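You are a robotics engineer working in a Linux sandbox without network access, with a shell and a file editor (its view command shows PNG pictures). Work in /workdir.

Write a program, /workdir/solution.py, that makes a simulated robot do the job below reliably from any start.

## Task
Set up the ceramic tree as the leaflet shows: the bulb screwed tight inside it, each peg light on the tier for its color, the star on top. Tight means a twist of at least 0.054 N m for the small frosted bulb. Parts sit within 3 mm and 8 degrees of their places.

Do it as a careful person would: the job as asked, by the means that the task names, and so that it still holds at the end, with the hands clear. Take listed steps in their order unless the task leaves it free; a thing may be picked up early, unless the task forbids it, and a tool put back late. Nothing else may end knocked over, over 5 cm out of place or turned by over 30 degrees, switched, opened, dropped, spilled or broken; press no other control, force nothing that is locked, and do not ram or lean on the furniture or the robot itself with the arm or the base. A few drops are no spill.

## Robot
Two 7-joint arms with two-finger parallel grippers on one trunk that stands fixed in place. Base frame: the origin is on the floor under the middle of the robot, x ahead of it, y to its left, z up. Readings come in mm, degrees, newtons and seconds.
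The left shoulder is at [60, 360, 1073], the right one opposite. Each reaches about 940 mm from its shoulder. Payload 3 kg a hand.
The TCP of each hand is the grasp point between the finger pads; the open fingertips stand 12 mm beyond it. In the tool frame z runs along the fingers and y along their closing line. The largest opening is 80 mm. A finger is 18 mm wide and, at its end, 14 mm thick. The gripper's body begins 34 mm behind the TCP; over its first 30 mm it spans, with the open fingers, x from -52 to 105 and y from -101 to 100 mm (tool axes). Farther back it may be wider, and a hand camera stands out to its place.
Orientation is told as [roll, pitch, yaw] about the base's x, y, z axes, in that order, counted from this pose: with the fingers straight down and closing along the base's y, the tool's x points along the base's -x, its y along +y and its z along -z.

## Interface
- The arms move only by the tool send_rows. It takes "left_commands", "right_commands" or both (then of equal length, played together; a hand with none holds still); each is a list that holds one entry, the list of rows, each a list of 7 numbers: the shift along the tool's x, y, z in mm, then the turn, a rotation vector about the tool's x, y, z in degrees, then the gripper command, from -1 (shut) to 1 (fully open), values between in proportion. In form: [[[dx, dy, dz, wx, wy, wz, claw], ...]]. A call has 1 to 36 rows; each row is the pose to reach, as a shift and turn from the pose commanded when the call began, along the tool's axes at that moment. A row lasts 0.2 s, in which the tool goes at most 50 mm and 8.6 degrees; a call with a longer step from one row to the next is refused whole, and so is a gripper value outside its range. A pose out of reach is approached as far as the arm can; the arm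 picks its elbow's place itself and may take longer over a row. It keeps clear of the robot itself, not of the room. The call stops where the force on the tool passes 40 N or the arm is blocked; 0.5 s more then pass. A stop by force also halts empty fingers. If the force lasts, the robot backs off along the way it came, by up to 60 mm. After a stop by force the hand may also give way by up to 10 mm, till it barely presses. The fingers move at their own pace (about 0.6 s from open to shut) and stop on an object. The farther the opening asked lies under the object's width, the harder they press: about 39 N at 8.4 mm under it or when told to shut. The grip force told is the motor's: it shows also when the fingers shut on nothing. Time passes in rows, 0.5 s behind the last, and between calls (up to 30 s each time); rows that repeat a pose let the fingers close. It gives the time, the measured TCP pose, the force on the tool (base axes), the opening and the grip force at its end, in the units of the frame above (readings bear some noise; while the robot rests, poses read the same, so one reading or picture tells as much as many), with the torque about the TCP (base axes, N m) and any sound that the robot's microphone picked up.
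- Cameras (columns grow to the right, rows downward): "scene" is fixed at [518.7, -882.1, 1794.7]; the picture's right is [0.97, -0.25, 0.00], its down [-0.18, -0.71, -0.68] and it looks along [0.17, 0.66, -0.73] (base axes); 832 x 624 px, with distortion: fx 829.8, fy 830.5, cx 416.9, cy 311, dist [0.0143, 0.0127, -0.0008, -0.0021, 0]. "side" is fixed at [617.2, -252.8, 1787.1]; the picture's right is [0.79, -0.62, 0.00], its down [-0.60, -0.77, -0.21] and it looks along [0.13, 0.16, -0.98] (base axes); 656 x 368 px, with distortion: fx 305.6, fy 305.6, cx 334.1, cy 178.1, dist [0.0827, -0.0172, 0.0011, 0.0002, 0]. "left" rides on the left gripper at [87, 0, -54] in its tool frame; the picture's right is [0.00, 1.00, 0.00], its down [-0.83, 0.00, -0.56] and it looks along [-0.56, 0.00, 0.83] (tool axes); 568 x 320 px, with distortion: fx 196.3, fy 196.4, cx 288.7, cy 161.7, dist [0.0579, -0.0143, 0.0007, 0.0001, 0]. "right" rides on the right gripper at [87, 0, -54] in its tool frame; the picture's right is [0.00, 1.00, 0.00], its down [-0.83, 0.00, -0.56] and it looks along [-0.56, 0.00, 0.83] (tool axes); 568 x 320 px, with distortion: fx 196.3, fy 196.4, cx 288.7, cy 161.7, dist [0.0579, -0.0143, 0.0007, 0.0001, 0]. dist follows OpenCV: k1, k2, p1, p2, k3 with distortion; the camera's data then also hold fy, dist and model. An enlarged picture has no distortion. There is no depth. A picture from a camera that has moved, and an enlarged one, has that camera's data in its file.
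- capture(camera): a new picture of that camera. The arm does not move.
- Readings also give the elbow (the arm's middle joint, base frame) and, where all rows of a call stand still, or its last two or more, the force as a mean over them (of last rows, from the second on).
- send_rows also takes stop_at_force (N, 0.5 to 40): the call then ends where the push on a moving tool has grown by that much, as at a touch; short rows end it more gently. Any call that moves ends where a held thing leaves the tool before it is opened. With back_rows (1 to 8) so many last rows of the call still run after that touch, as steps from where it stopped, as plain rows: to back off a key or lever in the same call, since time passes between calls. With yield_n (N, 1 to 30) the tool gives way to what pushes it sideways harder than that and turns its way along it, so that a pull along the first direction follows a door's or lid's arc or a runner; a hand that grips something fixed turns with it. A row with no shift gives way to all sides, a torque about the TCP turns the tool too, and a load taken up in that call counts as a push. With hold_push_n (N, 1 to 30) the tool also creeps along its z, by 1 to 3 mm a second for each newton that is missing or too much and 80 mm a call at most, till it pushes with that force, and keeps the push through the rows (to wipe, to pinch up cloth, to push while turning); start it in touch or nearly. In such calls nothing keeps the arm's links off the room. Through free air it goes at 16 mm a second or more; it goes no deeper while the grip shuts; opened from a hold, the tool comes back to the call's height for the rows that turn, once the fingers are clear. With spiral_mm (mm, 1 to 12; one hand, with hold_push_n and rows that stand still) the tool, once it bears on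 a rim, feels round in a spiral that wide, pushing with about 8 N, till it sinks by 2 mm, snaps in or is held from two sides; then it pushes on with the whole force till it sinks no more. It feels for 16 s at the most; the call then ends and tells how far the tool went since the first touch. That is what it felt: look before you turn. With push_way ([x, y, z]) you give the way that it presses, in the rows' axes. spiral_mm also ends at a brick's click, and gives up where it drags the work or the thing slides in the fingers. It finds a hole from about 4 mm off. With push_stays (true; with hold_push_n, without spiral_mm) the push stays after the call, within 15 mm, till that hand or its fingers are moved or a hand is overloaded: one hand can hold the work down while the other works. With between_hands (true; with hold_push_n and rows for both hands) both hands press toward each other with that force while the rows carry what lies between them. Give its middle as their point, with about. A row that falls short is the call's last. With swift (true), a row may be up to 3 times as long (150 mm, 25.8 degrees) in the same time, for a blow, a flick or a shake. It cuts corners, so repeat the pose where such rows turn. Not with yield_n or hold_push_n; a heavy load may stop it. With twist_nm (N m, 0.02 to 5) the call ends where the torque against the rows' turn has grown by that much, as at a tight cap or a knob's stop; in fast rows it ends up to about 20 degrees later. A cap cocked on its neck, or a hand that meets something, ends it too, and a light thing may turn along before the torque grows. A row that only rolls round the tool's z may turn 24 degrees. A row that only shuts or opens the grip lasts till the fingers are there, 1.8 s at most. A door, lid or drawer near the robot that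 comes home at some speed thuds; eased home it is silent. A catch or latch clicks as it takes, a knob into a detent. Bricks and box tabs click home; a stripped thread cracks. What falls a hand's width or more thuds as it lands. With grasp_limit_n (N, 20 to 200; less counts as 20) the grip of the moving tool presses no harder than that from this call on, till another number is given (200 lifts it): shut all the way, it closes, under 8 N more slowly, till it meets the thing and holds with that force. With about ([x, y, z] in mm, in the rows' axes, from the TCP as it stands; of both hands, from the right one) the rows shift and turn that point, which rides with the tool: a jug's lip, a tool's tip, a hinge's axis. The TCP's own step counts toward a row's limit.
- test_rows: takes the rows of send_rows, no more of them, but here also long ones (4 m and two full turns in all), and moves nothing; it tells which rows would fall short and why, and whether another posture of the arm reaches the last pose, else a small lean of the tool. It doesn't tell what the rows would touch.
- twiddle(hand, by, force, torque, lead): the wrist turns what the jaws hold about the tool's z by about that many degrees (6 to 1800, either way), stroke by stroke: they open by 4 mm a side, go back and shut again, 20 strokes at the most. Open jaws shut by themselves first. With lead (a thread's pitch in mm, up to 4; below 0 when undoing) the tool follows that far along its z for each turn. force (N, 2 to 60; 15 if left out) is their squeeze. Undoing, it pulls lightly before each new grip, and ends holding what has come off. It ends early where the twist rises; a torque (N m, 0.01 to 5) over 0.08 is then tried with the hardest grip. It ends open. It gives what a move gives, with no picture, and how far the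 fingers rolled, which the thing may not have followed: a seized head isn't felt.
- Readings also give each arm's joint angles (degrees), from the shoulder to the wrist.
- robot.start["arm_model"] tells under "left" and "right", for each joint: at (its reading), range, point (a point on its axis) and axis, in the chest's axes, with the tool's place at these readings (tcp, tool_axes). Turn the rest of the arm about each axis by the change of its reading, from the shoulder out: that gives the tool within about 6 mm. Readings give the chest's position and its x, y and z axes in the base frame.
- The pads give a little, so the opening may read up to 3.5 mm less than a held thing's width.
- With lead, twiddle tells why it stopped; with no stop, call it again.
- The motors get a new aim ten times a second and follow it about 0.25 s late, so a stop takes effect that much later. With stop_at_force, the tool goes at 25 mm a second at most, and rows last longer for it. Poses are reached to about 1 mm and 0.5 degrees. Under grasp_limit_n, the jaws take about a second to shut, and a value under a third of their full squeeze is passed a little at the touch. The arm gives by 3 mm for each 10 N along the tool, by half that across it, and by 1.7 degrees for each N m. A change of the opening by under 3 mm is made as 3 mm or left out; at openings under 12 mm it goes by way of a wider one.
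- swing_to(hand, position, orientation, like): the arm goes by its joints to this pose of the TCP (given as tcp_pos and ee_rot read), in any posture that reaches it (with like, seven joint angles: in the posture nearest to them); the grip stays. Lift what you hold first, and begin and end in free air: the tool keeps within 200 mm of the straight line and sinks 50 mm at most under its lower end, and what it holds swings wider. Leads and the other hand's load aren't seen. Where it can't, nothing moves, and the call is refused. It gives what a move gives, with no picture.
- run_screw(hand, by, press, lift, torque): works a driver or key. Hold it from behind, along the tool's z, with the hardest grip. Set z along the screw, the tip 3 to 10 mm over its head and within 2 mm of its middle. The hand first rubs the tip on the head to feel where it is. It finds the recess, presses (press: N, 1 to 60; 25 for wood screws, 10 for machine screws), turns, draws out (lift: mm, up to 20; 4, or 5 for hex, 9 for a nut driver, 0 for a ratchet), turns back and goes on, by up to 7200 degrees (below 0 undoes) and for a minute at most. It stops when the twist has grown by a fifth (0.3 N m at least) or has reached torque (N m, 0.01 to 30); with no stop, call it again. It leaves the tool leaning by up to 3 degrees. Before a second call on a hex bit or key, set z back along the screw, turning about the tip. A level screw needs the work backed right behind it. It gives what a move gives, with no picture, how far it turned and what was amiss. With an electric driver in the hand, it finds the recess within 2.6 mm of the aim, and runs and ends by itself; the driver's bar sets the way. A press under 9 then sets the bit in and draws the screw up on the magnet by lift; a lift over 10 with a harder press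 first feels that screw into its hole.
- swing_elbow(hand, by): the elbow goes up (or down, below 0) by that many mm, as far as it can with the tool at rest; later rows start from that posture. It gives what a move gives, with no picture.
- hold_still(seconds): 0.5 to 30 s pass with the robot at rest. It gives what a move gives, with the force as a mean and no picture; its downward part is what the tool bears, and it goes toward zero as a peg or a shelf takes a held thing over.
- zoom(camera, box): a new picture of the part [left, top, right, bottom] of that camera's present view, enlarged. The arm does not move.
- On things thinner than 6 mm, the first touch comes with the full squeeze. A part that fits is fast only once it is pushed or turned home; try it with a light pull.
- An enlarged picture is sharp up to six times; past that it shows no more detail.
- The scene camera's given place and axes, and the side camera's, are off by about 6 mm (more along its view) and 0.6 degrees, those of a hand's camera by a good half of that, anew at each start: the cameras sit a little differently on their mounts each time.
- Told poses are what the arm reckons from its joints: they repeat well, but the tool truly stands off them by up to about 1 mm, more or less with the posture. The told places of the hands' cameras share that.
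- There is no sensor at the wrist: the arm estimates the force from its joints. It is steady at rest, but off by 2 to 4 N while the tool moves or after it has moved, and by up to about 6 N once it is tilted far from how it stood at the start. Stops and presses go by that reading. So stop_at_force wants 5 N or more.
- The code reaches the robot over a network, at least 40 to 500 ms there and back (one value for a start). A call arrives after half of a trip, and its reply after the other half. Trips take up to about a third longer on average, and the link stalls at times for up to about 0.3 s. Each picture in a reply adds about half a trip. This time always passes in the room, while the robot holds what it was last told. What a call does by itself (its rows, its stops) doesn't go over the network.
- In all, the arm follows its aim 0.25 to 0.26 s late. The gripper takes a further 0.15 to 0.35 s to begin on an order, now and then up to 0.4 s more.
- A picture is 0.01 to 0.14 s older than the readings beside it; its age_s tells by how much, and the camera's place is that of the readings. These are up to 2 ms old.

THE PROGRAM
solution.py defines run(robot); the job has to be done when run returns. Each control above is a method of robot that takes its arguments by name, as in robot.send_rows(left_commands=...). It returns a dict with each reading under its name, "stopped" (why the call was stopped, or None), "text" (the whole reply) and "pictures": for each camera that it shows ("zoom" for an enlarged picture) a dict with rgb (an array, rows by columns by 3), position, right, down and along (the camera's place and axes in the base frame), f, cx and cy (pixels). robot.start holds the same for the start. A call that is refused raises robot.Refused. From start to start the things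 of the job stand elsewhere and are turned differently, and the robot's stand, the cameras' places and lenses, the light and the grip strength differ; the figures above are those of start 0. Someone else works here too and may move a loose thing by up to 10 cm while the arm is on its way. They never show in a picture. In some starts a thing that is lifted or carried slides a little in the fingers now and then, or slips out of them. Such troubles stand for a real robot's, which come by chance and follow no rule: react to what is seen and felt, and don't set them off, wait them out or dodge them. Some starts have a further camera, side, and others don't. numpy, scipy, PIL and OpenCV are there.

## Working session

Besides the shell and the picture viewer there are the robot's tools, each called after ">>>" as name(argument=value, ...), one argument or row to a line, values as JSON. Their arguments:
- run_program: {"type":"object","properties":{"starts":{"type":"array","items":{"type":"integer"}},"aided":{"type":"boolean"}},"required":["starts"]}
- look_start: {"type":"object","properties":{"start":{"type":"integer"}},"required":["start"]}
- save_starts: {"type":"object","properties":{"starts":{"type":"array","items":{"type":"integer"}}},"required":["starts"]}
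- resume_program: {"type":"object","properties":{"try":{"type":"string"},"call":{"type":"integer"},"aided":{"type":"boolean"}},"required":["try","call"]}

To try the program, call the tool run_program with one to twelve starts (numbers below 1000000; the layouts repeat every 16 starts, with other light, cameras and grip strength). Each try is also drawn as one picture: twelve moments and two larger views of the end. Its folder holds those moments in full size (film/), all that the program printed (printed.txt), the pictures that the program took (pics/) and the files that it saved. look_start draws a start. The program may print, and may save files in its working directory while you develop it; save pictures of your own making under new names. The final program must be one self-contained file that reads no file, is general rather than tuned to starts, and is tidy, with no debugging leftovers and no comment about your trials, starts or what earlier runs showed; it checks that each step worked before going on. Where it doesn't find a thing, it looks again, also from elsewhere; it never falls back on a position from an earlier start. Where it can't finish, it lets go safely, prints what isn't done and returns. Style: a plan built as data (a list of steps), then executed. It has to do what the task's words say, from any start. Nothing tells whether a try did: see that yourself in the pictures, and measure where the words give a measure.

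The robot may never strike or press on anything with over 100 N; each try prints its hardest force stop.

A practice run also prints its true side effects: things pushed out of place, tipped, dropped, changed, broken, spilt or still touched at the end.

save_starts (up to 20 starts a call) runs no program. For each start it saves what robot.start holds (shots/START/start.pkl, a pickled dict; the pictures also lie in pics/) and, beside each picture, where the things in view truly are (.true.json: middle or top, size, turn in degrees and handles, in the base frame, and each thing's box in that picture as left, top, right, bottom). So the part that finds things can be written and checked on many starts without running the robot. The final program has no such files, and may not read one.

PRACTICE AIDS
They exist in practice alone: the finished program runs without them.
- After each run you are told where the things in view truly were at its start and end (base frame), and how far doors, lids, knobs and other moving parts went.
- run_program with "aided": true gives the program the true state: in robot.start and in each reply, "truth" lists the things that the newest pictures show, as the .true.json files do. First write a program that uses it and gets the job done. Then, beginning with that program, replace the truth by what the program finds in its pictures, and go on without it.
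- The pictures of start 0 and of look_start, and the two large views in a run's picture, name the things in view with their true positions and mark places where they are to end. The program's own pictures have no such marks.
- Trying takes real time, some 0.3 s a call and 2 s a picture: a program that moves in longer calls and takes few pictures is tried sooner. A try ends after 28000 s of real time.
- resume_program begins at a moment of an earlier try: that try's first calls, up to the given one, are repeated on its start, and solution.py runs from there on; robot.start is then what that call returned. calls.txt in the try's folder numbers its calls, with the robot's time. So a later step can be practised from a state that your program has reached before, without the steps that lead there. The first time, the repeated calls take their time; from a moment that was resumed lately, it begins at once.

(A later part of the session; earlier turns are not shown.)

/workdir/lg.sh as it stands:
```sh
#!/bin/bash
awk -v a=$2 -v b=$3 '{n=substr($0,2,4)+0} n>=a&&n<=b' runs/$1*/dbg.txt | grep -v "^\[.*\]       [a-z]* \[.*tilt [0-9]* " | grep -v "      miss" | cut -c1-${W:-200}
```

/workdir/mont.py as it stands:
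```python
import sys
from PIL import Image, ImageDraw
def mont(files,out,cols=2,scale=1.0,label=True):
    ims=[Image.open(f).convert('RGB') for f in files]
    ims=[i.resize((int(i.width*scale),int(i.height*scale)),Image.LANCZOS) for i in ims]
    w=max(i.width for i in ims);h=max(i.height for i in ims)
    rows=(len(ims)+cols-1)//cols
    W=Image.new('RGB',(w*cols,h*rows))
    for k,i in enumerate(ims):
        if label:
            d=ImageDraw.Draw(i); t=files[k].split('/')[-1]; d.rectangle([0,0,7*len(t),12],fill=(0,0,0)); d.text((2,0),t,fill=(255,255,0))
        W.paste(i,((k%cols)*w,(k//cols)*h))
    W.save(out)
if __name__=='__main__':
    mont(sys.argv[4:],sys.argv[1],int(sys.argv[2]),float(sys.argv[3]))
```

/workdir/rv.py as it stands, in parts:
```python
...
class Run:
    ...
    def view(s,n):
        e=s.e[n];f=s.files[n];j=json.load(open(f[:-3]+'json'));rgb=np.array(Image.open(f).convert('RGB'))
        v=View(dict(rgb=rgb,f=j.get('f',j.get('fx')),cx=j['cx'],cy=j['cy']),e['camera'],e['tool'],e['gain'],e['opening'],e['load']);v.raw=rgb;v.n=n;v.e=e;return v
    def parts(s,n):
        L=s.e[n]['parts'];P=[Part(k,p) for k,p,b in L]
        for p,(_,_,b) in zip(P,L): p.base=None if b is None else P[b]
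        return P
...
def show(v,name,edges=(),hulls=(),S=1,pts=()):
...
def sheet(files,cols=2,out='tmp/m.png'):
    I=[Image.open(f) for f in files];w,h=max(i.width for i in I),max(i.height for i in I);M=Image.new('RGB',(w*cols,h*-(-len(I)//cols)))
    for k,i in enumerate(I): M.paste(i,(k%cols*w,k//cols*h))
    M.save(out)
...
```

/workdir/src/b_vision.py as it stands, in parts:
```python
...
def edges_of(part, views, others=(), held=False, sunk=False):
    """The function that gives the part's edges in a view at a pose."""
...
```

```bash
cd /workdir && ls runs/018_start1612 | head; sed -n 235,236p runs/018_start1612/calls.txt | cut -c1-400; W=400 ./lg.sh 018_start1612 235 235; ./lg.sh 018_start1605 26 48;  ./lg.sh 018_start1605 72 122; ./lg.sh 018_start1605 166 181
```

```text
calls.txt
dbg.pkl
dbg.txt
film
film.png
pics
printed.txt
solution.py
235 477.5 s send_rows
236 479.1 s send_rows
[ 235  477.5]      send_rows l [ 722.2 -168.   785.3] [ -0.5 -26.1 -44.9] w 17.2 F [-1.7  0.7  0.7] Tz 0.07 {'grasp_limit_n': 20} stopped in row 1 (left hand): the force on the tool passed its limit at 40 N (the readings are from after the stop); the commanded pose is now the measured one 
[ 235  477.5] TROUBLE run:2069 | <lambda>:2044 | mount:1945 | <genexpr>:1945 | transfer:1833 | pick:1726 the fingers missed the red part
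[  27   52.7]      send_rows l [767.3 236.3 841.6] [ -0.1   0.  -60.2] w 50.2 F [-0.5  0.8 -1.3] Tz 0.01   
[  28   52.7]   fit locate bulb [26, 28] q 0.93 moved [-2.6  0.3  0.9] turn [-0.2  0.2 -0.2] ERR [-1.9  0.3  2.4] tilt 90.0/90
[  29   57.8]      send_rows l [ 490.7  450.3 1103.6] [-0.1  0.   0. ] w 50.2 F [ 0.7  0.3 -0.4] Tz -0.13   
[  30   59.3]      swing_to l [ 489.7  450.  1103.2] [-0.1 -0.1 -0. ] w 50.2 F [ 0.3  1.  -0.3] Tz -0.01 {'hand': 'left', 'position': [489.9, 450.0, 1103.3], 'orientation': [0, 0, 0], 'like': [-4.3, -
[  31   59.3] MOVE right red park up [882.6 -79.3 777.5] [   0.   35. -150.] -> [ 756.4 -276.5  777.5] [  0.  35. 135.] cost 5.14 skew 0.0 w 11.6
[  32   65.6]      send_rows r [ 768.9 -176.7  901.4] [ -0.2  27.7 164.6] w 24.1 F [ 0.9 -1.4  0.4] Tz 0.08   
[  33   69.0]      send_rows r [ 842.8 -103.7  842.3] [  -0.2   34.7 -150.5] w 24.1 F [-1.  -2.   0.2] Tz 0.06   
[  34   69.0]   fit locate red [34] q 0.82 moved [-0.1 -0.3  1.8] turn [0. 0. 0.] ERR [ 0.8 -0.1  3.8] tilt 0.0/0
[  35   70.9]      send_rows r [869.4 -87.  799.1] [   0.    35.2 -149.9] w 24.1 F [ 0.9 -1.3 -0.5] Tz 0.23   
[  36   70.9]   fit locate red [34, 36] q 0.68 moved [ 0.1  0.2 -2.4] turn [0. 0. 0.] ERR [0.9 0.1 1.4] tilt 0.0/0
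[  37   73.1]      send_rows r [881.7 -80.3 776.6] [   0.    35.2 -149.9] w 24.1 F [ 0.6 -2.  -0.2] Tz 0.06   
[  38   74.1]   WORLD red peg light [872. -47. 769.] -> [880. -27. 757.] tcp dist 56
[  38   74.1]      send_rows r [882.6 -79.2 776.7] [   0.    35.2 -149.9] w 24.1 F [ 0.4 -2.3 -0.8] Tz 0.04   
[  39   76.5]   WORLD red peg light [880. -27. 757.] -> [883. -19. 756.] tcp dist 63
[  39   76.5]      send_rows r [883.1 -78.8 777.3] [  -0.3   34.8 -150.5] w 11.6 F [ 0.6 -1.7 -1.9] Tz -0.03 {'grasp_limit_n': 20}  
[  40   78.9]      send_rows r [882.8 -79.7 823.6] [  -0.2   34.8 -150.1] w 11.6 F [ 0.  -0.9  0.2] Tz 0.11   
[  41   82.9]      send_rows r [ 739.6 -259.1  849.1] [ -0.2  34.7 134.4] w 11.6 F [ 1.6 -0.5 -1. ] Tz 0.0   
[  42   82.9]   fit check_load red [42] q 0.24 moved [ 0.5  1.3 -0.5] turn [ 2.  -2.1 -0.3] ERR [ 1.5 -0.4  0.5] tilt 2.8/0
[  42   82.9] TROUBLE run:2069 | bring_stand:1915 | <genexpr>:1915 | park:1855 | transfer:1835 | place:1844 | set_down:1750 | bring_over:1736 | check_load:1665 the red part has slid in the fingers
[  43   84.2]      send_rows r [ 739.6 -259.1  849.1] [ -0.2  34.7 134.4] w 11.6 F [ 1.8 -0.5 -1.1] Tz 0.0   
[  44   88.3]      send_rows r [883.6 -79.1 823.4] [  -0.1   34.9 -150.2] w 11.6 F [-0.6 -2.9 -0.7] Tz 0.2   
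[  45   91.9]      send_rows r [882.4 -78.6 777.6] [  -0.1   35.  -150.7] w 11.6 F [ 1.1 -1.8  0.5] Tz 0.08   
[  46   93.5]      send_rows r [882.4 -78.6 777.6] [  -0.1   34.9 -150.7] w 23.4 F [ 1.  -1.9  0.4] Tz 0.08   
[  47   95.3]      send_rows r [865.2 -88.3 806.3] [  -0.1   35.  -150.8] w 23.4 F [ 0.1 -1.  -1.2] Tz -0.1   
[  48  101.5]      send_rows r [ 572.8 -372.7 1039. ] [-0.   7.6 45.4] w 23.4 F [ 1.7  1.  -0.4] Tz 0.05   
[  72  155.2]      send_rows r [860.5 -58.2 822.5] [  0.2 -35.2  60. ] w 23.4 F [ 0.  -1.5  0.4] Tz 0.1   
[  73  155.2]   fit locate red [71, 73] q 0.57 moved [ 0.1 -1.4 -1.2] turn [-102.1 -147.3   -0.6] ERR [ 0.5 -0.5  0.1] tilt 94.5/95
[  73  155.2]   fit locate red [71, 73] q 0.59 moved [-0.  -1.3 -1.2] turn [-102.3 -147.7   -0.6] ERR [ 0.4 -0.5  0.1] tilt 94.9/95
[  74  155.2] MOVE right red park up [881.  -75.8 777.4] [  0.  35. 180.] -> [ 761.2 -284.8  777.4] [  0.  35. -75.] cost 2.94 skew 0.0 w 11.6
[  75  166.3]      send_rows r [834.9 -75.6 842.8] [  0.1  35.  179.9] w 23.4 F [-0.6 -0.5 -0.2] Tz -0.01   
[  76  166.3]   fit locate red [76] q 0.79 moved [ 0.2 -0.6  1.9] turn [0. 0. 0.] ERR [ 1.3 -0.4  3.8] tilt 0.0/0
[  77  168.3]      send_rows r [865.7 -76.7 799. ] [  0.   35.  179.9] w 23.4 F [-0.1 -0.9  1.4] Tz 0.13   
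[  78  168.3]   fit locate red [76, 78] q 0.66 moved [ 0.1  0.1 -0.6] turn [0. 0. 0.] ERR [ 1.3 -0.3  3.2] tilt 0.0/0
[  79  170.3]      send_rows r [880.9 -76.4 778.5] [  0.   35.  179.9] w 23.4 F [-0.5 -1.2  0.5] Tz 0.08   
[  80  172.7]      send_rows r [880.9 -76.4 778.5] [  0.   35.  179.9] w 11.2 F [-0.4 -1.2  0.4] Tz 0.08 {'grasp_limit_n': 20}  
[  81  175.0]      send_rows r [880.9 -76.  824.2] [  0.   35.  179.9] w 11.2 F [ 0.  -0.9 -1.2] Tz 0.06   
[  82  182.9]      send_rows r [ 679.8 -249.7  848.3] [ 0.2 34.9 13.5] w 11.2 F [ 2.5  0.  -1.5] Tz -0.08   
[  83  189.1]      send_rows r [ 767.  -308.6  850.7] [  0.3  34.8 -75.1] w 11.2 F [ 0.4 -1.6 -1.1] Tz 0.01   
[  84  189.1]   fit check_load red [84] q 0.47 moved [ 0.5 -0.9 -3. ] turn [ 1.1 -0.4 -0.4] ERR [-0.3  0.2 -1.2] tilt 1.2/0
[  85  191.6]      send_rows r [ 761.8 -285.5  793.5] [ -1.2  33.9 -75.4] w 11.2 F [ 2.4 -2.1 -0.9] Tz 0.15   
[  86  192.6]      send_rows r [ 761.4 -283.6  793.2] [ -0.8  34.3 -75.1] w 11.2 F [ 2.5 -1.5 -1. ] Tz 0.16   
[  87  194.8]      send_rows r [ 760.3 -283.8  782. ] [ -0.8  34.3 -75.1] w 11.2 F [ 1.5 -1.2  0. ] Tz 0.16   
[  88  196.6]   WORLD red peg light [ 759. -280.  773.] -> [ 759. -281.  769.] tcp dist 13
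[  88  196.6]      send_rows r [ 760.3 -284.2  781.8] [ -0.8  33.9 -75.2] w 24.1 F [ 1.9 -0.2 -1. ] Tz 0.21   
[  89  198.6]      send_rows r [ 769.7 -313.8  826.7] [ -0.9  33.9 -75.2] w 24.1 F [ 1.1 -1.5 -1.2] Tz 0.02   
[  90  198.6]   fit locate red [90] q 0.84 moved [-1.3 -0.4  1.5] turn [0. 0. 0.] ERR [-0.4  0.6  3.7] tilt 0.0/0
[  91  198.6] MOVE right red park up [ 723.6 -120.4  787.1] [ 0.  0. 75.] -> [579.9 -40.  777.8] [ 0.  0. 90.] cost 2.98 skew 0.0 w 11.6
[  92  209.1]      send_rows r [ 724.2 -121.5  867.6] [ 0.2  0.  74.8] w 24.1 F [ 1.1 -2.2 -1.2] Tz -0.08   
[  93  209.1]   fit locate red [93] q 0.84 moved [ 1.7 -1.   1. ] turn [0. 0. 0.] ERR [ 0.3 -1.4  1.7] tilt 0.0/0
[  94  211.1]      send_rows r [ 725.1 -120.7  812.2] [-0.2 -0.2 75.2] w 24.1 F [ 0.8  0.1 -1. ] Tz 0.06   
[  95  211.1]   fit locate red [93, 95] q 0.69 moved [ 0.1  0.6 -0.9] turn [0. 0. 0.] ERR [ 0.3 -0.8  0.8] tilt 0.0/0
[  96  213.1]      send_rows r [ 724.4 -120.3  787.3] [ 0.   0.3 74.8] w 24.1 F [ 1.3 -0.3  1.1] Tz 0.03   
[  97  214.0]      send_rows r [ 725.5 -120.9  787.3] [ 0.   0.3 74.8] w 24.1 F [ 0.6 -0.1  0.5] Tz 0.11   
[  98  216.2]      send_rows r [ 725.3 -120.4  787.3] [ 0.2 -0.1 75.2] w 11.2 F [ 1.  -1.2 -0.7] Tz 0.08 {'grasp_limit_n': 20}  
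[  99  219.1]      send_rows r [ 725.2 -120.8  833.6] [ 0.2 -0.1 75.2] w 11.2 F [ 1.4  0.1 -2.2] Tz -0.03   
[ 100  221.9]      send_rows r [580.1 -39.8 850.8] [ 0.1 -0.1 89.9] w 11.2 F [ 2.3 -2.3  0.4] Tz -0.05   
[ 101  221.9]   fit check_load red [101] q 0.73 moved [-0.3  0.6 -0.1] turn [ 0.1 -0.9 -0.1] ERR [0.4 0.3 0.2] tilt 1.0/1
[ 102  224.3]      send_rows r [579.5 -39.3 789.7] [ 0.9  0.  90.2] w 11.2 F [ 0.7 -0.7  1.5] Tz 0.04   
[ 103  225.3]      send_rows r [580.6 -40.7 790.1] [ 0.9  0.  90.2] w 11.2 F [ 0.  -0.5  0.9] Tz -0.01   
[ 104  227.7]      send_rows r [579.5 -40.2 778.1] [ 1.4  0.1 90.6] w 11.2 F [ 1.8 -1.3  0.6] Tz 0.21   
[ 105  229.7]      send_rows r [579.5 -40.2 778.1] [ 1.4  0.1 90.6] w 23.1 F [ 1.8 -0.9  0.5] Tz 0.22   
[ 106  231.7]      send_rows r [580.9 -39.7 832.8] [ 1.4  0.1 90.6] w 23.1 F [ 2.8  0.1 -1. ] Tz 0.16   
[ 107  231.7]   fit locate red [107] q 0.79 moved [-0.4 -0.5 -1.4] turn [0. 0. 0.] ERR [ 0.5 -0.5  0.8] tilt 0.0/0
[ 108  231.7] MOVE right yellow park up [ 723.6 -170.5  787.2] [  0.   0. 105.] -> [ 679.9 -300.   777.8] [ 0.  0. 90.] cost 2.96 skew 0.0 w 11.6
[ 109  237.5]      send_rows r [ 722.9 -171.6  867.8] [ -0.1  -0.1 104.7] w 23.1 F [ 1.7 -0.5 -0.7] Tz 0.06   
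[ 110  237.5]   fit locate yellow [110] q 0.83 moved [ 2.1 -0.8  0.9] turn [0. 0. 0.] ERR [ 0.6 -1.3  1.6] tilt 0.0/0
[ 111  239.5]      send_rows r [ 725.5 -171.   813.1] [  0.1   0.4 105.2] w 23.1 F [ 1.4 -0.1 -0.7] Tz 0.04   
[ 112  239.5]   fit locate yellow [110, 112] q 0.62 moved [-0.1  0.8 -1.2] turn [0. 0. 0.] ERR [ 0.5 -0.6  0.4] tilt 0.0/0
[ 112  239.5]   fit locate yellow [110, 112] q 0.62 moved [-0.1  0.8 -1.3] turn [0. 0. 0.] ERR [ 0.5 -0.5  0.3] tilt 0.0/0
[ 113  241.6]      send_rows r [ 724.7 -169.9  786.6] [  0.   -0.1 104.7] w 23.1 F [ 1.4 -0.6 -0.4] Tz 0.1   
[ 114  242.6]      send_rows r [ 725.6 -170.6  786.7] [  0.   -0.2 105.2] w 23.1 F [ 1.4 -0.6 -0.5] Tz 0.02   
[ 115  244.8]      send_rows r [ 725.7 -170.6  786.8] [  0.   -0.1 105.2] w 11.6 F [ 1.5 -0.7 -0.6] Tz 0.03 {'grasp_limit_n': 20}  
[ 116  247.2]      send_rows r [ 725.4 -170.9  832.7] [  0.1  -0.1 105.2] w 11.6 F [ 0.5  0.4 -1. ] Tz -0.04   
[ 117  249.6]      send_rows r [ 679.5 -299.5  851.3] [ 0.2 -0.2 90.3] w 11.6 F [ 0.6  0.1 -0.8] Tz 0.1   
[ 118  249.6]   fit check_load yellow [118] q 0.32 moved [  0.6 -10.   10.8] turn [-1.6 -1.4  0.1] ERR [  0.3 -10.5  10.5] tilt 2.0/2
[ 118  249.6] TROUBLE run:2069 | bring_stand:1915 | <genexpr>:1915 | park:1855 | transfer:1835 | place:1844 | set_down:1750 | bring_over:1736 | check_load:1665 the yellow part has slid in the fingers
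[ 119  250.9]      send_rows r [ 679.6 -299.5  851.3] [ 0.2 -0.2 90.3] w 11.6 F [ 0.5  0.  -0.5] Tz 0.1   
[ 120  253.4]      send_rows r [ 726.6 -171.3  833.2] [ -0.5   0.  104.9] w 11.6 F [ 0.6 -0.9 -0.6] Tz 0.04   
[ 121  257.0]      send_rows r [ 725.3 -170.5  787. ] [  0.    0.  105.4] w 11.6 F [ 1.3 -0.9 -0.6] Tz 0.04   
[ 122  258.6]      send_rows r [ 725.3 -170.5  787. ] [  0.    0.  105.4] w 23.4 F [ 1.3 -0.7 -0.4] Tz 0.05   
[ 166  345.1]   fit locate yellow [166] q 0.91 moved [ 0.3 -0.1 -1.3] turn [0. 0. 0.] ERR [ 0.2 -1.1  0.9] tilt 0.0/0
[ 167  345.1] MOVE right yellow park up [ 773.7 -120.2  787.5] [  0.   0. 105.] -> [ 779.9 -360.   777.8] [ 0.  0. 90.] cost 2.53 skew 0.0 w 11.6
[ 168  352.8]      send_rows r [ 773.3 -119.7  867.4] [  0.1   0.2 105.1] w 23.1 F [ 0.9 -0.1 -1.4] Tz 0.02   
[ 169  352.8]   fit locate yellow [169] q 0.78 moved [ 2.2 -1.6  0.9] turn [0. 0. 0.] ERR [ 0.9 -0.8  1.9] tilt 0.0/0
[ 170  354.7]      send_rows r [ 775.5 -121.3  813.1] [  0.1   0.2 105.1] w 23.1 F [ 0.9 -0.1  0.6] Tz 0.03   
[ 171  354.7]   fit locate yellow [169, 171] q 0.57 moved [-0.1  0.5 -0.8] turn [0. 0. 0.] ERR [ 0.8 -0.3  1.1] tilt 0.0/0
[ 171  354.7]   fit locate yellow [169, 171] q 0.57 moved [-0.1  0.8 -0.7] turn [ 2.1 -0.3 14.8] ERR [0.8 0.  1.2] tilt 2.2/0
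[ 172  356.8]      send_rows r [ 775.3 -121.2  787.9] [  0.    0.2 105.1] w 23.1 F [ 1.9 -0.8  0.9] Tz 0.09   
[ 173  357.8]      send_rows r [ 776.1 -121.5  787.1] [  0.   -0.3 105. ] w 23.1 F [ 2.4 -0.4  1. ] Tz 0.03   
[ 174  360.0]      send_rows r [ 776.1 -121.5  787.1] [  0.   -0.3 105. ] w 11.6 F [ 2.4 -0.5  1.2] Tz 0.03 {'grasp_limit_n': 20}  
[ 175  362.4]      send_rows r [ 776.  -121.9  833.5] [  0.   -0.3 105. ] w 11.6 F [ 0.8 -0.9 -1.5] Tz -0.13   
[ 176  365.8]      send_rows r [ 779.2 -360.   850.6] [-0.2 -0.1 89.8] w 11.6 F [ 2.   1.5 -0.9] Tz 0.15   
[ 177  365.8]   fit check_load yellow [177] q 0.32 moved [0.1 0.1 0.2] turn [ 0.1 -0.5 -0. ] ERR [ 0.4 -1.   1.1] tilt 0.7/0
[ 177  365.8] TROUBLE run:2069 | bring_stand:1915 | <genexpr>:1915 | park:1855 | transfer:1835 | place:1844 | set_down:1750 | bring_over:1736 | check_load:1665 the yellow part has slid in the fingers
[ 178  367.2]      send_rows r [ 779.2 -359.9  850.6] [-0.2 -0.1 89.8] w 11.6 F [ 2.2  1.5 -0.9] Tz 0.14   
[ 179  370.6]      send_rows r [ 776.2 -121.5  834.1] [  0.1  -0.4 105.1] w 11.6 F [ 0.4 -1.1  0.4] Tz 0.07   
[ 180  374.2]      send_rows r [ 775.9 -121.4  788. ] [ -0.3  -0.3 105. ] w 11.6 F [ 0.8 -0.3  0.2] Tz 0.14   
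[ 181  376.0]      send_rows r [ 775.9 -121.4  787.5] [ -0.3  -0.3 105.1] w 23.4 F [ 1.4 -0.1 -0.1] Tz 0.12   
```

```bash
cd /workdir && python rv.py 018_start1605 34,36,42,84,118,177 1.0
```

```text
(no output)
```

View /workdir/tmp/m.png

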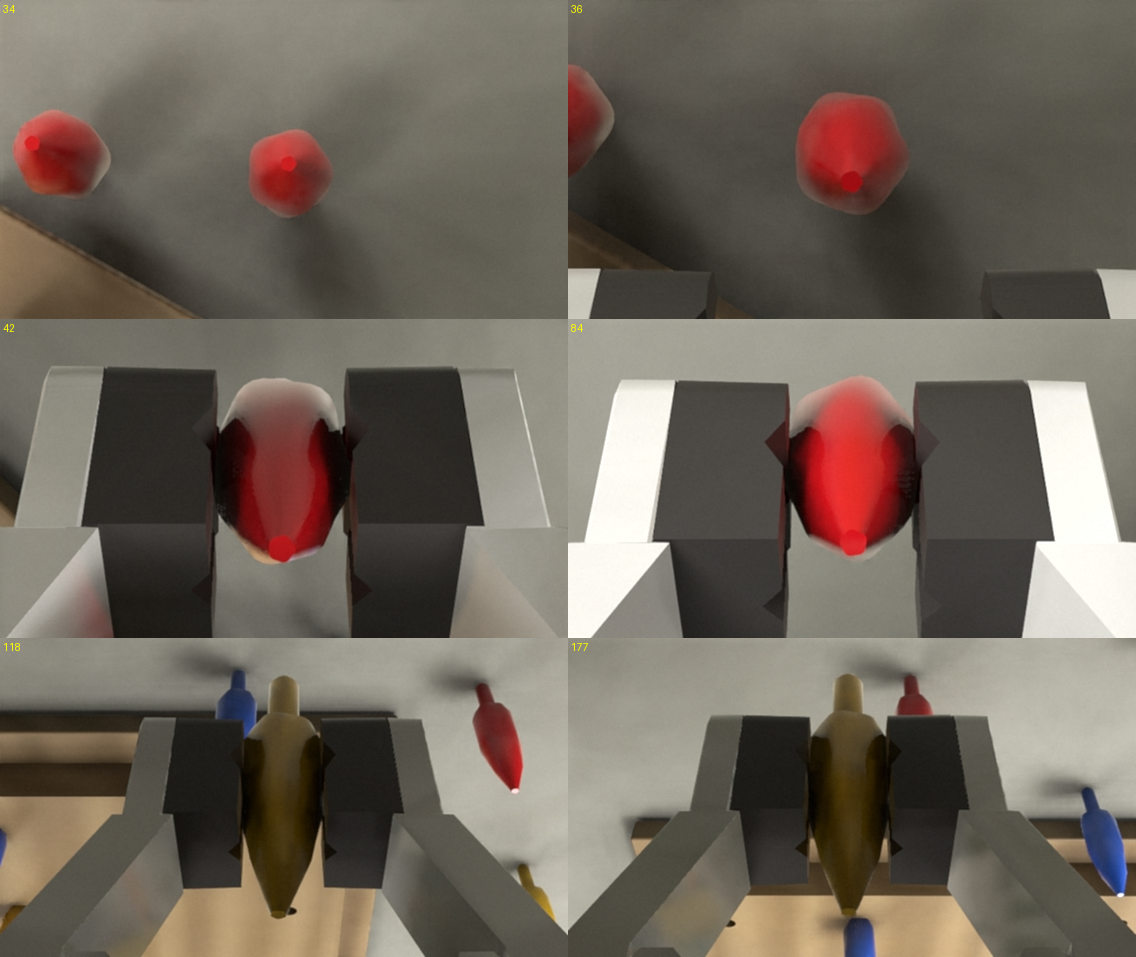

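```bash
cd /workdir && ./lg.sh 018_start1605 243 263;  ./lg.sh 018_start1605 290 308 | grep -v send_rows; ./lg.sh 018_start1605 335 347 | grep -v send_rows; ./lg.sh 018_start1605 372 432 | grep -v send_rows
```

```text
[ 243  503.0]      send_rows l [764.  120.  855.2] [  0.2 -13.5 -59.6] w 33.7 F [ 0.9 -0.2 -3.4] Tz -0.11   
[ 244  503.0]   fit locate stand [244] q 1.00 moved [-1.2 -1.2 -1.2] turn [0.  0.  0.3] ERR [-1.3 -2.2  0.1] tilt 0.0/0 yaw 15.3/165.0
[ 245  503.0] MOVE left bulb park lying [763.8 237.  765.7] [-0.  -0.  75.4] -> [599.9 200.  765.7] [0. 0. 0.] cost 6.54 skew -30 w 22
[ 246  510.3]      send_rows l [764.8 237.9 845.3] [-0.1 -0.1 75.5] w 43.9 F [ 1.5  1.2 -0.9] Tz -0.1   
[ 247  510.3]   fit locate bulb [247] q 0.89 moved [ 1.   2.8 -1.8] turn [ 0.6 -0.6 -0.3] ERR [-1.   3.  -0.4] tilt 90.9/90
[ 248  512.3]      send_rows l [765.  238.3 788.7] [-0.3 -0.7 75. ] w 43.9 F [-0.7  0.2  0.3] Tz 0.06   
[ 249  512.3]   fit locate bulb [247, 249] q 0.88 moved [ 0.1  0.4 -0.7] turn [ 0.1 -0.  -0.1] ERR [-0.9  3.4 -1.1] tilt 91.0/90
[ 250  514.2]      send_rows l [766.2 237.8 763.5] [-0.3 -0.7 75. ] w 43.9 F [ 0.3  0.2 -0.8] Tz -0.08   
[ 251  515.2]      send_rows l [764.4 240.  762.9] [-0.8 -1.  75. ] w 43.9 F [ 0.6 -0.9 -1.7] Tz -0.14   
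[ 252  518.5]      send_rows l [764.5 239.7 762.9] [-0.8 -1.  74.9] w 24.1 F [ 0.7 -1.2 -1.7] Tz -0.14 {'grasp_limit_n': 20}  
[ 253  520.9]      send_rows l [765.  240.2 808.5] [-0.8 -1.  74.9] w 24.1 F [ 0.1 -0.8 -2.8] Tz -0.07   
[ 254  524.9]      send_rows l [599.6 199.5 840.5] [0.2 0.  0.1] w 24.1 F [ 0.8  1.  -0.5] Tz -0.08   
[ 255  524.9]   fit check_load bulb [255] q 0.68 moved [-23.2   1.4  18.7] turn [  0.3   9.7 -10.9] ERR [-20.4   2.9  16.1] tilt 80.3/88
[ 256  527.6]      send_rows l [624.9 202.5 764.1] [-1.2 -9.4 10.7] w 24.1 F [-1.9 -2.6  2. ] Tz -0.01   
[ 257  528.6]      send_rows l [625.2 202.7 764.1] [-1.1 -9.8 11.4] w 24.1 F [-3.  -2.7  4. ] Tz 0.02   
[ 257  528.6] TROUBLE run:2069 | <lambda>:2044 | mount:1951 | clear:1933 | <genexpr>:1933 | park:1855 | transfer:1835 | place:1844 | set_down:1752 | hold_over:1742 there is no room to set the bulb par
[ 258  533.4]      send_rows l [618.5 203.8 822.8] [-1.6 -9.6 10.8] w 24.1 F [ 1.   0.1 -1.7] Tz -0.11   
[ 259  537.1]      send_rows l [781.  256.9 790.8] [-0.9 -1.3 74.7] w 24.1 F [ 0.   0.4 -1.5] Tz -0.02   
[ 260  540.0]   WORLD green ceramic tree [781. 360. 857.] -> [783. 353. 860.] tcp dist 133
[ 260  540.0]      send_rows l [787.8 247.9 778.2] [-1.3 -5.7 75.7] w 24.1 F [-0.9 -1.8  4. ] Tz -0.04  stopped in row 12 (left hand): the force on the tool passed its limit at 44 N (the readings are 
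[ 261  542.7]   WORLD small frosted bulb [791. 249. 777.] -> [801. 252. 762.] tcp dist 22
[ 261  542.7]      send_rows l [787.6 246.8 778.9] [-1.1 -5.7 75.4] w 44.2 F [-0.9  0.6  0.9] Tz -0.15   
[ 262  544.5]   WORLD green ceramic tree [783. 353. 860.] -> [780. 361. 857.] tcp dist 126
[ 262  544.5]      send_rows l [786.  244.2 809.4] [-1.  -5.  75.4] w 44.2 F [-0.1  0.3 -2.3] Tz -0.26   
[ 263  548.5]      send_rows l [ 599.1  330.2 1099.8] [-0.1 -0.1  0.2] w 44.2 F [ 1.4 -1.6 -1.3] Tz -0.14   
[ 290  610.8]      swing_to r [ 490.3 -450.5 1103.3] [ 0.2 -0.2  0.1] w 23.4 F [ 1.  -1.1  0.9] Tz 0.06 {'hand': 'right', 'position': [489.9, -450.0, 1103.3], 'orientation': [0, 0, 0], 'like': [2.1, -
[ 291  610.8] MOVE left bulb park lying [794.9 247.8 769.3] [  -6.4   35.7 -102.3] -> [599.9 200.  767.4] [   0.   20. -150.] cost 7.79 skew -45 w 22
[ 293  616.1]   fit locate bulb [293] q 0.92 moved [ 0.3 -0.8 -0.4] turn [ 1.8 -2.4 -0.5] ERR [-2.3 -1.   2.9] tilt 100.4/97
[ 295  618.0]   fit locate bulb [293, 295] q 0.84 moved [-0.1  0.5 -4.3] turn [-2.8  4.   0.3] ERR [-2.4 -0.5 -1.8] tilt 95.5/97
[ 301  629.3]   fit check_load bulb [301] q 0.65 moved [3.5 2.3 8.8] turn [ -4.4   4.1 -21.7] ERR [-1.1  1.9  7.6] tilt 84.7/98
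[ 303  633.1] TROUBLE run:2069 | <lambda>:2044 | mount:1951 | clear:1933 | <genexpr>:1933 | park:1855 | transfer:1835 | place:1844 | set_down:1752 | hold_over:1742 there is no room to set the bulb par
[ 307  648.0]   WORLD small frosted bulb [807. 244. 764.] -> [811. 247. 762.] tcp dist 13
[ 335  715.8]      swing_to r [ 489.8 -450.2 1103.5] [ 0.  -0.2 -0.1] w 23.4 F [ 1.7 -0.7 -0.4] Tz 0.08 {'hand': 'right', 'position': [489.9, -450.0, 1103.3], 'orientation': [0, 0, 0], 'like': [2.1, -
[ 336  715.8] MOVE left bulb park lying [806.2 243.2 767.6] [-3.6 -6.2 85.4] -> [599.9 200.  765.7] [  0.   0. -30.] cost 6.29 skew -30 w 22
[ 338  720.3]   fit locate bulb [338] q 0.79 moved [ 1.2  2.5 -2.4] turn [ 0.3 -0.2 -0.1] ERR [-0.8  2.7  0.5] tilt 97.5/97
[ 340  722.2]   fit locate bulb [338, 340] q 0.78 moved [ 0.1  0.7 -0.9] turn [ 0.3 -0.2 -0.2] ERR [-0.7  3.4 -0.4] tilt 97.9/97
[ 346  735.4]   fit check_load bulb [346] q 0.33 moved [ 0.2 -0.6 -1.1] turn [ 2.9  5.5 -8.3] ERR [ 2.  -1.8 -1.6] tilt 83.7/90
[ 346  735.4] TROUBLE run:2069 | <lambda>:2044 | mount:1951 | clear:1933 | <genexpr>:1933 | park:1855 | transfer:1835 | place:1844 | set_down:1750 | bring_over:1736 | check_load:1665 the bulb part has
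[ 372  797.0]      swing_to l [ 490.1  450.2 1103.3] [-0.1 -0.2 -0.1] w 44.6 F [0.  0.4 1.4] Tz -0.22 {'hand': 'left', 'position': [489.9, 450.0, 1103.3], 'orientation': [0, 0, 0], 'like': [-4.3, -20.
[ 376  805.7]   fit locate red [374, 376] q 0.62 moved [ 0.1 -1.9 -1.1] turn [0.3 0.5 0.7] ERR [-0.  -0.7  0.2] tilt 94.8/95
[ 376  805.7]   fit locate red [374, 376] q 0.62 moved [ 0.1 -1.9 -1.1] turn [0.3 0.5 0.7] ERR [-0.  -0.7  0.2] tilt 94.8/95
[ 378  814.0]      swing_to r [ 489.7 -450.2 1103.3] [0. 0. 0.] w 23.4 F [ 0.7 -1.3  1.1] Tz 0.08 {'hand': 'right', 'position': [489.9, -450.0, 1103.3], 'orientation': [0, 0, 0], 'like': [2.1, -20.8, 
[ 379  814.0] MOVE left bulb park lying [820.2 239.2 770.1] [   0.    35.8 -116.7] -> [599.9 200.  767.7] [ 0. 30. 60.] cost 3.70 skew 0.0 w 22
[ 381  819.8]   fit locate bulb [381] q 0.90 moved [-0.2 -0.2 -1. ] turn [ 2.1 -1.1  0.1] ERR [-2.8 -0.5  2.4] tilt 98.2/96
[ 383  821.7]   fit locate bulb [381, 383] q 0.84 moved [ 0.3  0.3 -2.6] turn [-1.5  0.8  0. ] ERR [-2.5 -0.2 -0.4] tilt 96.5/96
[ 390  839.4]   fit check_load bulb [390] q 0.90 moved [-1.3 -1.7  1.5] turn [ 1.1 -0.5 -5.9] ERR [-1.8  0.8  0.5] tilt 88.7/88
[ 396  849.2]   fit locate bulb [396] q 0.99 moved [-0.2  2.5  0.7] turn [-2.4  1.4  0.3] ERR [-1.5  1.6  2.2] tilt 92.8/90
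[ 401  863.3]   fit locate bulb [399, 401] q 0.84 moved [ 1.4 -2.  -2. ] turn [ 2.4 -1.4  0.1] ERR [-0.1 -0.5  0. ] tilt 90.1/90
[ 403  871.4]      swing_to r [ 490.  -449.9 1102.8] [-0.1 -0.2  0.1] w 23.4 F [ 0.9 -1.2  0.2] Tz 0.15 {'hand': 'right', 'position': [489.9, -450.0, 1103.3], 'orientation': [0, 0, 0], 'like': [2.1, -
[ 404  871.4] MOVE left bulb seat lying [601.1 200.5 766.5] [-0.  37.1 60.3] -> [766.6 105.1 824.3] [ -0.  -53.   45.2] cost 3.13 skew 0.0 w 22
[ 406  875.3]   fit locate bulb [406] q 0.99 moved [-1.2  2.3  0.5] turn [-1.4  0.8  0. ] ERR [-1.3  1.9  0.7] tilt 91.7/90
[ 408  877.2]   fit locate bulb [406, 408] q 0.91 moved [-0.1 -0.3 -1.6] turn [-0.1  0.  -0.1] ERR [-1.4  1.6 -0.9] tilt 91.8/90
[ 414  889.5]   fit check_load bulb [414] q 0.77 moved [-1.9 -2.  -1.8] turn [ 1.3 -0.9  0. ] ERR [-1.3  0.3  0.5] tilt 1.5/2
[ 415  889.5]   fit locate stand [415] q 0.90 moved [-0.4  2.   2.9] turn [ 0.  0. -0.] ERR [1.  2.  4.1] tilt 0.0/0 yaw 15.2/165.0
[ 417  892.3]   fit check_load bulb [417] q 0.66 moved [-0.4 -0.3 -0.2] turn [0.1 0.2 0.1] ERR [-1.2  0.1  0.4] tilt 0.6/1
[ 417  892.3]   fit locate stand [415, 417] q 0.90 moved [-3.2 -3.2  2.4] turn [0.  0.  0.5] ERR [-2.2 -1.2  6.5] tilt 0.0/0 yaw 15.7/165.0
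[ 420  895.4]   fit height_over bulb [420] q 0.83 moved [0.3 0.3 0.3] turn [-0.1  0.   0.3] ERR [-1.3  0.7  0.2] tilt 0.3/0
[ 420  895.4]    HEIGHT_OVER 4.132
[ 422  898.5]   WORLD small frosted bulb [768. 107. 826.] -> [769. 109. 818.] tcp dist 14
[ 424  900.5]   fit sits_well bulb [424] q 0.98 moved [ 1.5  1.7 -4.8] turn [-1.9  1.9 -1.9] ERR [-0.9  0.3  2.2] tilt 2.7/0
[ 426  907.4]      swing_to l [ 490.   450.2 1103.6] [ 0.3 -0.1  0. ] w 34.0 F [ 0.4 -0.7  1.1] Tz 0.08 {'hand': 'left', 'position': [489.9, 450.0, 1103.3], 'orientation': [0, 0, 0], 'like': [-4.3, -2
[ 431  922.1]   fit sits_well bulb [428, 431] q 0.75 moved [ 2.6 -0.4 -6. ] turn [ 0.1 -0.5  0.1] ERR [ 0.4 -1.6  1.1] tilt 0.5/0
[ 431  922.1] TROUBLE run:2069 | <lambda>:2044 | mount:1945 | <genexpr>:1945 | transfer:1835 | place:1850 | confirm:1808 the bulb part is not in its seat
```

```bash
cd /workdir && ./lg.sh 018_start1600 24 256 | grep -v "send_rows\|swing_to" | grep -E "MOVE|bulb|TROUB"; ./lg.sh 018_start1600 232 252
```

```text
[  28   51.5]   fit locate bulb [26, 28] q 0.55 moved [1.  1.4 0.6] turn [ 0.4  2.2 -1.4] ERR [ 2.6 -0.5  1.5] tilt 90.8/90
[  28   51.5]   fit locate bulb [26, 28] q 0.58 moved [1.2 1.6 0.8] turn [ 1.9  3.2 -2.6] ERR [ 2.9 -0.3  1.8] tilt 92.0/90
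[  43   92.4] MOVE right blue park up [664.1 -25.6 776.9] [  0. -26. 135.] -> [ 661.3 -364.8  776.9] [  0. -26. 105.] cost 0.17 skew 0.0 w 11.6
[  60  122.9] MOVE right red park up [ 717.3 -204.4  787.8] [ 0.  0. 30.] -> [ 580.  -360.   776.8] [ 0.  0. 15.] cost 1.65 skew 0.0 w 11.6
[  77  150.8] MOVE right yellow park up [ 715.  -254.3  787.6] [ 0.  0. 90.] -> [ 720.  -420.   776.8] [ 0.  0. 75.] cost 1.73 skew 0.0 w 11.6
[  94  182.1] MOVE right yellow park up [ 767.  -206.5  787.8] [ 0.  0. 90.] -> [ 620.  -420.   776.8] [ 0.  0. 75.] cost 1.68 skew 0.0 w 11.6
[ 110  212.2] MOVE right blue park up [ 764.9 -256.6  787.4] [ 0.  0. 90.] -> [ 760.  -480.   776.8] [ 0.  0. 75.] cost 1.88 skew 0.0 w 11.6
[ 129  252.1] MOVE left stand park up [852.4  10.1 801. ] [  0.  -38.  -23.8] -> [670.  50. 801.] [  0. -38. -90.] cost 0.80 skew 0.0 w 22
[ 146  278.8] MOVE left bulb park lying [639.4 361.2 775.7] [  -0.8   -5.  -101.4] -> [716.8 436.8 766.8] [  0. -20. -45.] cost 3.95 skew 0.0 w 53
[ 148  283.8]   fit locate bulb [148] q 0.81 moved [-0.8 -0.3 -0. ] turn [ 0.5  2.3 -1.1] ERR [ 1.8 -0.7  1. ] tilt 93.1/90
[ 150  285.8]   fit locate bulb [148, 150] q 0.73 moved [-0.2 -1.  -1.4] turn [-0.3 -1.5  0.8] ERR [ 1.5 -1.7 -0.6] tilt 91.6/90
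[ 156  297.2]   fit check_load bulb [156] q 0.79 moved [-0.1 -0.3  0.3] turn [ 0.2 -1.3 -0.1] ERR [ 1.7 -0.2  0. ] tilt 88.9/89
[ 160  304.9]   WORLD small frosted bulb [717. 437. 762.] -> [710. 443. 761.] tcp dist 10
[ 162  306.9]   fit locate bulb [162] q 0.10 moved [-3.1  4.3  0.4] turn [-7.   7.  10.4] ERR [ 4.4 -2.4  1.9] tilt 99.9/90
[ 162  306.9] TROUBLE run:2069 | <lambda>:2044 | mount:1951 | clear:1933 | <genexpr>:1933 | park:1855 | transfer:1835 | place:1852 | locate:1655 the bulb part is not where it was
[ 183  347.5]   fit locate bulb [181, 183] q 0.63 moved [-0.3  0.3 -0.6] turn [ 0.2 -0.1 -0.6] ERR [ 2.4 -1.7  0. ] tilt 88.9/90
[ 183  347.5]   fit locate bulb [181, 183] q 0.64 moved [-0.3  0.3 -0.6] turn [ 0.2 -0.1 -0.7] ERR [ 2.4 -1.7  0. ] tilt 88.9/90
[ 196  380.2] MOVE left bulb park lying [715.4 444.6 764.5] [ 0.  -1.1 47.1] -> [600.  440.  765.2] [ 0.  0. 30.] cost 3.31 skew 0 w 22
[ 198  387.2]   fit locate bulb [198] q 0.95 moved [-2.5  0.6  1.1] turn [-0.3  0.3 -0.1] ERR [-0.1 -1.1  1.2] tilt 89.3/90
[ 200  389.3]   fit locate bulb [198, 200] q 0.85 moved [ 0.3  0.5 -1. ] turn [ 0.2 -0.2 -0.1] ERR [ 0.2 -0.5  0.1] tilt 89.0/90
[ 206  399.5]   fit check_load bulb [206] q 0.83 moved [0.1 0.5 0. ] turn [-0.6  1.1 -0.5] ERR [-0.9 -0.7  0.5] tilt 91.0/91
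[ 212  409.2]   fit locate bulb [212] q 1.00 moved [-1.2 -0.5  1. ] turn [-0.1  0.2 -0.3] ERR [-1.1 -0.7  1.7] tilt 90.2/90
[ 216  417.5]   fit locate bulb [214, 216] q 0.51 moved [ 3.2 -1.3 -2. ] turn [ 0.5 -0.9 -1.8] ERR [ 2.  -1.9 -0.3] tilt 89.2/90
[ 216  417.5]   fit locate bulb [214, 216] q 0.52 moved [ 3.1 -1.3 -1.9] turn [ 0.4 -0.8 -2. ] ERR [ 2.  -1.9 -0.3] tilt 89.3/90
[ 217  417.5] MOVE left bulb seat lying [601.9 438.1 766. ] [ 0.  44.2 27.9] -> [671.1  55.8 823.7] [  0.  -45.  -89.5] cost 2.51 skew 0.0 w 22
[ 219  425.2]   fit locate bulb [219] q 0.94 moved [-2.1  1.4  1.8] turn [-1.1  2.1  2. ] ERR [-0.1 -0.7  1.7] tilt 91.6/90
[ 221  427.3]   fit locate bulb [219, 221] q 0.88 moved [-0.4 -0.1 -0.8] turn [ 0.  -0.1  0.1] ERR [-0.5 -0.8  0.9] tilt 91.5/90
[ 227  442.0]   fit check_load bulb [227] q 0.88 moved [-0.4  1.9  0.4] turn [-0.9  0.   0. ] ERR [ 2.3  0.2 -0.3] tilt 1.1/2
[ 230  444.9]   fit check_load bulb [230] q 0.85 moved [ 0.   0.5 -0. ] turn [ 0.2 -0.   0.1] ERR [ 2.5  0.1 -0.2] tilt 0.3/1
[ 233  448.5]   fit height_over bulb [233] q 0.85 moved [-0.  -1.5  0.5] turn [0.6 0.  0.1] ERR [ 2.1 -1.3  0.4] tilt 0.8/1
[ 235  450.1]   fit check_load bulb [235] q 0.84 moved [-0.   0.8 -0.4] turn [-0.4  0.  -0.1] ERR [ 2.2  0.9 -1.3] tilt 0.4/1
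[ 238  453.7]   fit height_over bulb [238] q 0.82 moved [ 0.  -1.5  0.6] turn [0.6 0.  0. ] ERR [ 2.5 -0.8  0.1] tilt 0.6/1
[ 240  455.3]   fit check_load bulb [240] q 0.74 moved [ 0.   0.7 -0.4] turn [-0.7 -0.  -0. ] ERR [ 3.   1.7 -0.9] tilt 0.7/1
[ 243  458.8]   fit height_over bulb [243] q 0.76 moved [-0.  -0.4  0.1] turn [-0.   0.2 -0.1] ERR [ 2.8  1.2 -0.7] tilt 0.3/0
[ 245  460.4]   fit check_load bulb [245] q 0.69 moved [-0.   2.9 -1.4] turn [-1.1 -0.  -0.1] ERR [ 2.8  4.2 -2.8] tilt 0.9/0
[ 248  463.9]   fit height_over bulb [248] q 0.80 moved [-0.  -1.4  0.7] turn [0.1 0.1 0. ] ERR [ 2.9  3.8 -1.4] tilt 0.2/1
[ 250  467.8]   WORLD small frosted bulb [674.  45. 824.] -> [665.  76. 803.] tcp dist 37
[ 252  469.8]   fit sits_well bulb [252] q 0.29 moved [-0.1  1.2  1. ] turn [ 2.2 -0.2 -0.4] ERR [  8.9 -26.7  16.7] tilt 2.2/94
[ 256  477.1]   fit sits_well bulb [254, 256] q 0.12 moved [ 0.9 -0.9  0.8] turn [ 2.   0.2 -0.4] ERR [  9.8 -28.8  16.5] tilt 2.0/94
[ 256  477.1] TROUBLE run:2069 | <lambda>:2044 | mount:1945 | <genexpr>:1945 | transfer:1835 | place:1850 | confirm:1808 the bulb part is not in its seat
[ 232  448.5]      send_rows l [673.6  51.5 828.4] [  0.3 -44.2 -89.1] w 21.1 F [-3.2  1.   4.8] Tz 0.18   
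[ 233  448.5]   fit height_over bulb [233] q 0.85 moved [-0.  -1.5  0.5] turn [0.6 0.  0.1] ERR [ 2.1 -1.3  0.4] tilt 0.8/1
[ 233  448.5]    HEIGHT_OVER 5.706
[ 234  450.1]      send_rows l [671.6  52.3 829.8] [ -0.3 -44.2 -89.2] w 21.1 F [-1.2 -1.5 -0.3] Tz 0.21   
[ 235  450.1]   fit check_load bulb [235] q 0.84 moved [-0.   0.8 -0.4] turn [-0.4  0.  -0.1] ERR [ 2.2  0.9 -1.3] tilt 0.4/1
[ 235  450.1]   fit locate stand [235] q 1.00 moved [ 0.  -0.2 -0.2] turn [0.  0.  0.1] ERR [ 3.  -3.7  0. ] tilt 0.0/0 yaw 0.7/-29.0
[ 236  451.6]      send_rows l [671.8  53.5 833.9] [ -0.3 -43.8 -89.1] w 21.1 F [-1.9 -0.6 -1.8] Tz 0.2   
[ 237  453.7]      send_rows l [673.9  52.6 828.3] [ -0.2 -43.8 -88.8] w 21.1 F [-2.7 -0.1  3.3] Tz 0.2   
[ 238  453.7]   fit height_over bulb [238] q 0.82 moved [ 0.  -1.5  0.6] turn [0.6 0.  0. ] ERR [ 2.5 -0.8  0.1] tilt 0.6/1
[ 238  453.7]    HEIGHT_OVER 5.594
[ 239  455.3]      send_rows l [671.3  53.7 830.6] [ -0.2 -43.8 -88.8] w 21.1 F [-2.4 -2.2 -3. ] Tz 0.23   
[ 240  455.3]   fit check_load bulb [240] q 0.74 moved [ 0.   0.7 -0.4] turn [-0.7 -0.  -0. ] ERR [ 3.   1.7 -0.9] tilt 0.7/1
[ 240  455.3]   fit locate stand [240] q 1.00 moved [ 0.  -0.3  0.1] turn [0. 0. 0.] ERR [ 3.  -3.9  0.1] tilt 0.0/0 yaw 0.7/-29.0
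[ 241  456.8]      send_rows l [671.5  49.1 833.6] [ -0.2 -43.3 -89.3] w 21.1 F [-1.9 -0.6 -1. ] Tz 0.17   
[ 242  458.8]      send_rows l [673.4  47.4 828.7] [ -0.2 -43.4 -88.8] w 21.1 F [-3.8 -0.5  2.1] Tz 0.33   
[ 243  458.8]   fit height_over bulb [243] q 0.76 moved [-0.  -0.4  0.1] turn [-0.   0.2 -0.1] ERR [ 2.8  1.2 -0.7] tilt 0.3/0
[ 243  458.8]    HEIGHT_OVER 4.726
[ 244  460.4]      send_rows l [671.4  49.2 831.8] [ -0.2 -42.9 -88.8] w 21.1 F [-1.4 -2.5 -0.7] Tz 0.2   
[ 245  460.4]   fit check_load bulb [245] q 0.69 moved [-0.   2.9 -1.4] turn [-1.1 -0.  -0.1] ERR [ 2.8  4.2 -2.8] tilt 0.9/0
[ 245  460.4]   fit locate stand [245] q 1.00 moved [-0.  -0.1  0.2] turn [ 0.   0.  -0.1] ERR [ 3.  -4.1  0.3] tilt 0.0/0 yaw 0.7/-29.0
[ 246  461.9]      send_rows l [671.1  51.  835.1] [  0.4 -41.9 -89.2] w 21.1 F [-1.  -1.3 -1.6] Tz 0.15   
[ 247  463.9]      send_rows l [674.2  49.9 828.8] [ -0.1 -42.  -88.8] w 21.1 F [-2.2 -3.   1.8] Tz 0.17   
[ 248  463.9]   fit height_over bulb [248] q 0.80 moved [-0.  -1.4  0.7] turn [0.1 0.1 0. ] ERR [ 2.9  3.8 -1.4] tilt 0.2/1
[ 248  463.9]    HEIGHT_OVER 3.889
[ 249  465.8]      send_rows l [673.3  50.7 828.6] [ -0.2 -42.4 -89.3] w 21.1 F [-0.9 -4.2  6.8] Tz 0.18   
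[ 250  467.8]   WORLD small frosted bulb [674.  45. 824.] -> [665.  76. 803.] tcp dist 37
[ 250  467.8]      send_rows l [673.2  50.8 828.8] [ -0.2 -42.4 -89.2] w 33.9 F [-2.2 -2.8 -0.8] Tz 0.17   
[ 251  469.8]      send_rows l [671.1  88.2 865.3] [ -0.2 -42.4 -89.2] w 33.9 F [-2.  -1.9 -1.5] Tz 0.16   
[ 252  469.8]   fit sits_well bulb [252] q 0.29 moved [-0.1  1.2  1. ] turn [ 2.2 -0.2 -0.4] ERR [  8.9 -26.7  16.7] tilt 2.2/94
```

```bash
cd /workdir && ./lg.sh 018_start1600 128 146 | grep fit;  ./lg.sh 018_start1600 226 231; ./lg.sh 018_start1605 226 244 | grep fit; cat > t42.py <<'E'
from rv import *
F=[]
for r,n in (('018_start1600',228),('018_start1600',230),('018_start1605',415),('018_start1605',417)):
    R=Run(r);v=R.view(n);P=R.parts(n+1 if n+1 in R.e else min(k for k in R.e if k>n));st=[p for p in P if p.kind=='stand'][0]
    f=show(v,f'v{n}',edges=list(edges_of(st,[v],P)(v,st.pose)),S=1.4);F.append(f)
sheet(F,2)
E
python t42.py
```

```text
[ 131  257.3]   fit locate stand [131] q 0.93 moved [ 3.2  1.6 -0.1] turn [0.  0.  0.3] ERR [ 1.7 -1.2  0.7] tilt 0.0/0 yaw 6.5/37.0
[ 133  259.4]   fit locate stand [131, 133] q 0.89 moved [0.1 0.1 0. ] turn [ 0.  0. -0.] ERR [ 1.8 -1.1  0.7] tilt 0.0/0 yaw 6.5/37.0
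[ 139  270.1]   fit check_load stand [139] q 0.72 moved [-0.7  0.8  0.2] turn [-1.6  0.5 -0. ] ERR [ 2.2 -3.7  0.1] tilt 1.5/0 yaw -59.6/-29.0
[ 145  278.8]   fit locate stand [145] q 0.93 moved [ 3.3 -0.5 -1.3] turn [0.  0.  0.5] ERR [ 2.3 -2.5 -0.6] tilt 0.0/0 yaw -59.5/-29.0
[ 226  442.0]      send_rows l [670.8  85.  894.2] [  0.4 -45.1 -89.4] w 21.1 F [-1.9 -2.9 -2.8] Tz 0.22   
[ 227  442.0]   fit check_load bulb [227] q 0.88 moved [-0.4  1.9  0.4] turn [-0.9  0.   0. ] ERR [ 2.3  0.2 -0.3] tilt 1.1/2
[ 228  442.0]   fit locate stand [228] q 1.00 moved [ 2.8 -1.   0. ] turn [ 0.  0. -0.] ERR [ 2.9 -2.5  0.7] tilt 0.0/0 yaw 0.5/-29.0
[ 229  444.9]      send_rows l [670.8  54.3 833.3] [ -0.3 -44.1 -89.1] w 21.1 F [-2.2 -1.2 -1. ] Tz 0.23   
[ 230  444.9]   fit check_load bulb [230] q 0.85 moved [ 0.   0.5 -0. ] turn [ 0.2 -0.   0.1] ERR [ 2.5  0.1 -0.2] tilt 0.3/1
[ 230  444.9]   fit locate stand [228, 230] q 0.98 moved [ 0.  -0.9 -0.5] turn [0.  0.  0.1] ERR [ 2.9 -3.4  0.2] tilt 0.0/0 yaw 0.6/-29.0
[ 231  446.5]      send_rows l [671.2  53.3 833.7] [ -0.3 -44.6 -89.1] w 21.1 F [-2.2 -1.4 -1.7] Tz 0.22   
[ 230  484.2]   fit locate stand [230] q 1.00 moved [-1.8 -2.4 -1.7] turn [ 0.  0. -0.] ERR [-0.6 -1.6  0. ] tilt 0.0/0 yaw 14.4/165.0
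[ 232  486.2]   fit locate stand [230, 232] q 0.97 moved [0.1 0.2 0.1] turn [ 0.  0. -0.] ERR [-0.4 -1.4  0.2] tilt 0.0/0 yaw 14.4/165.0
[ 238  494.5]   fit check_load stand [238] q 0.92 moved [ 0.4  1.1 -1.7] turn [-1.1 -0.6 -0.2] ERR [-0.6 -2.4 -0.6] tilt 1.3/0 yaw 14.8/165.0
[ 244  503.0]   fit locate stand [244] q 1.00 moved [-1.2 -1.2 -1.2] turn [0.  0.  0.3] ERR [-1.3 -2.2  0.1] tilt 0.0/0 yaw 15.3/165.0
```

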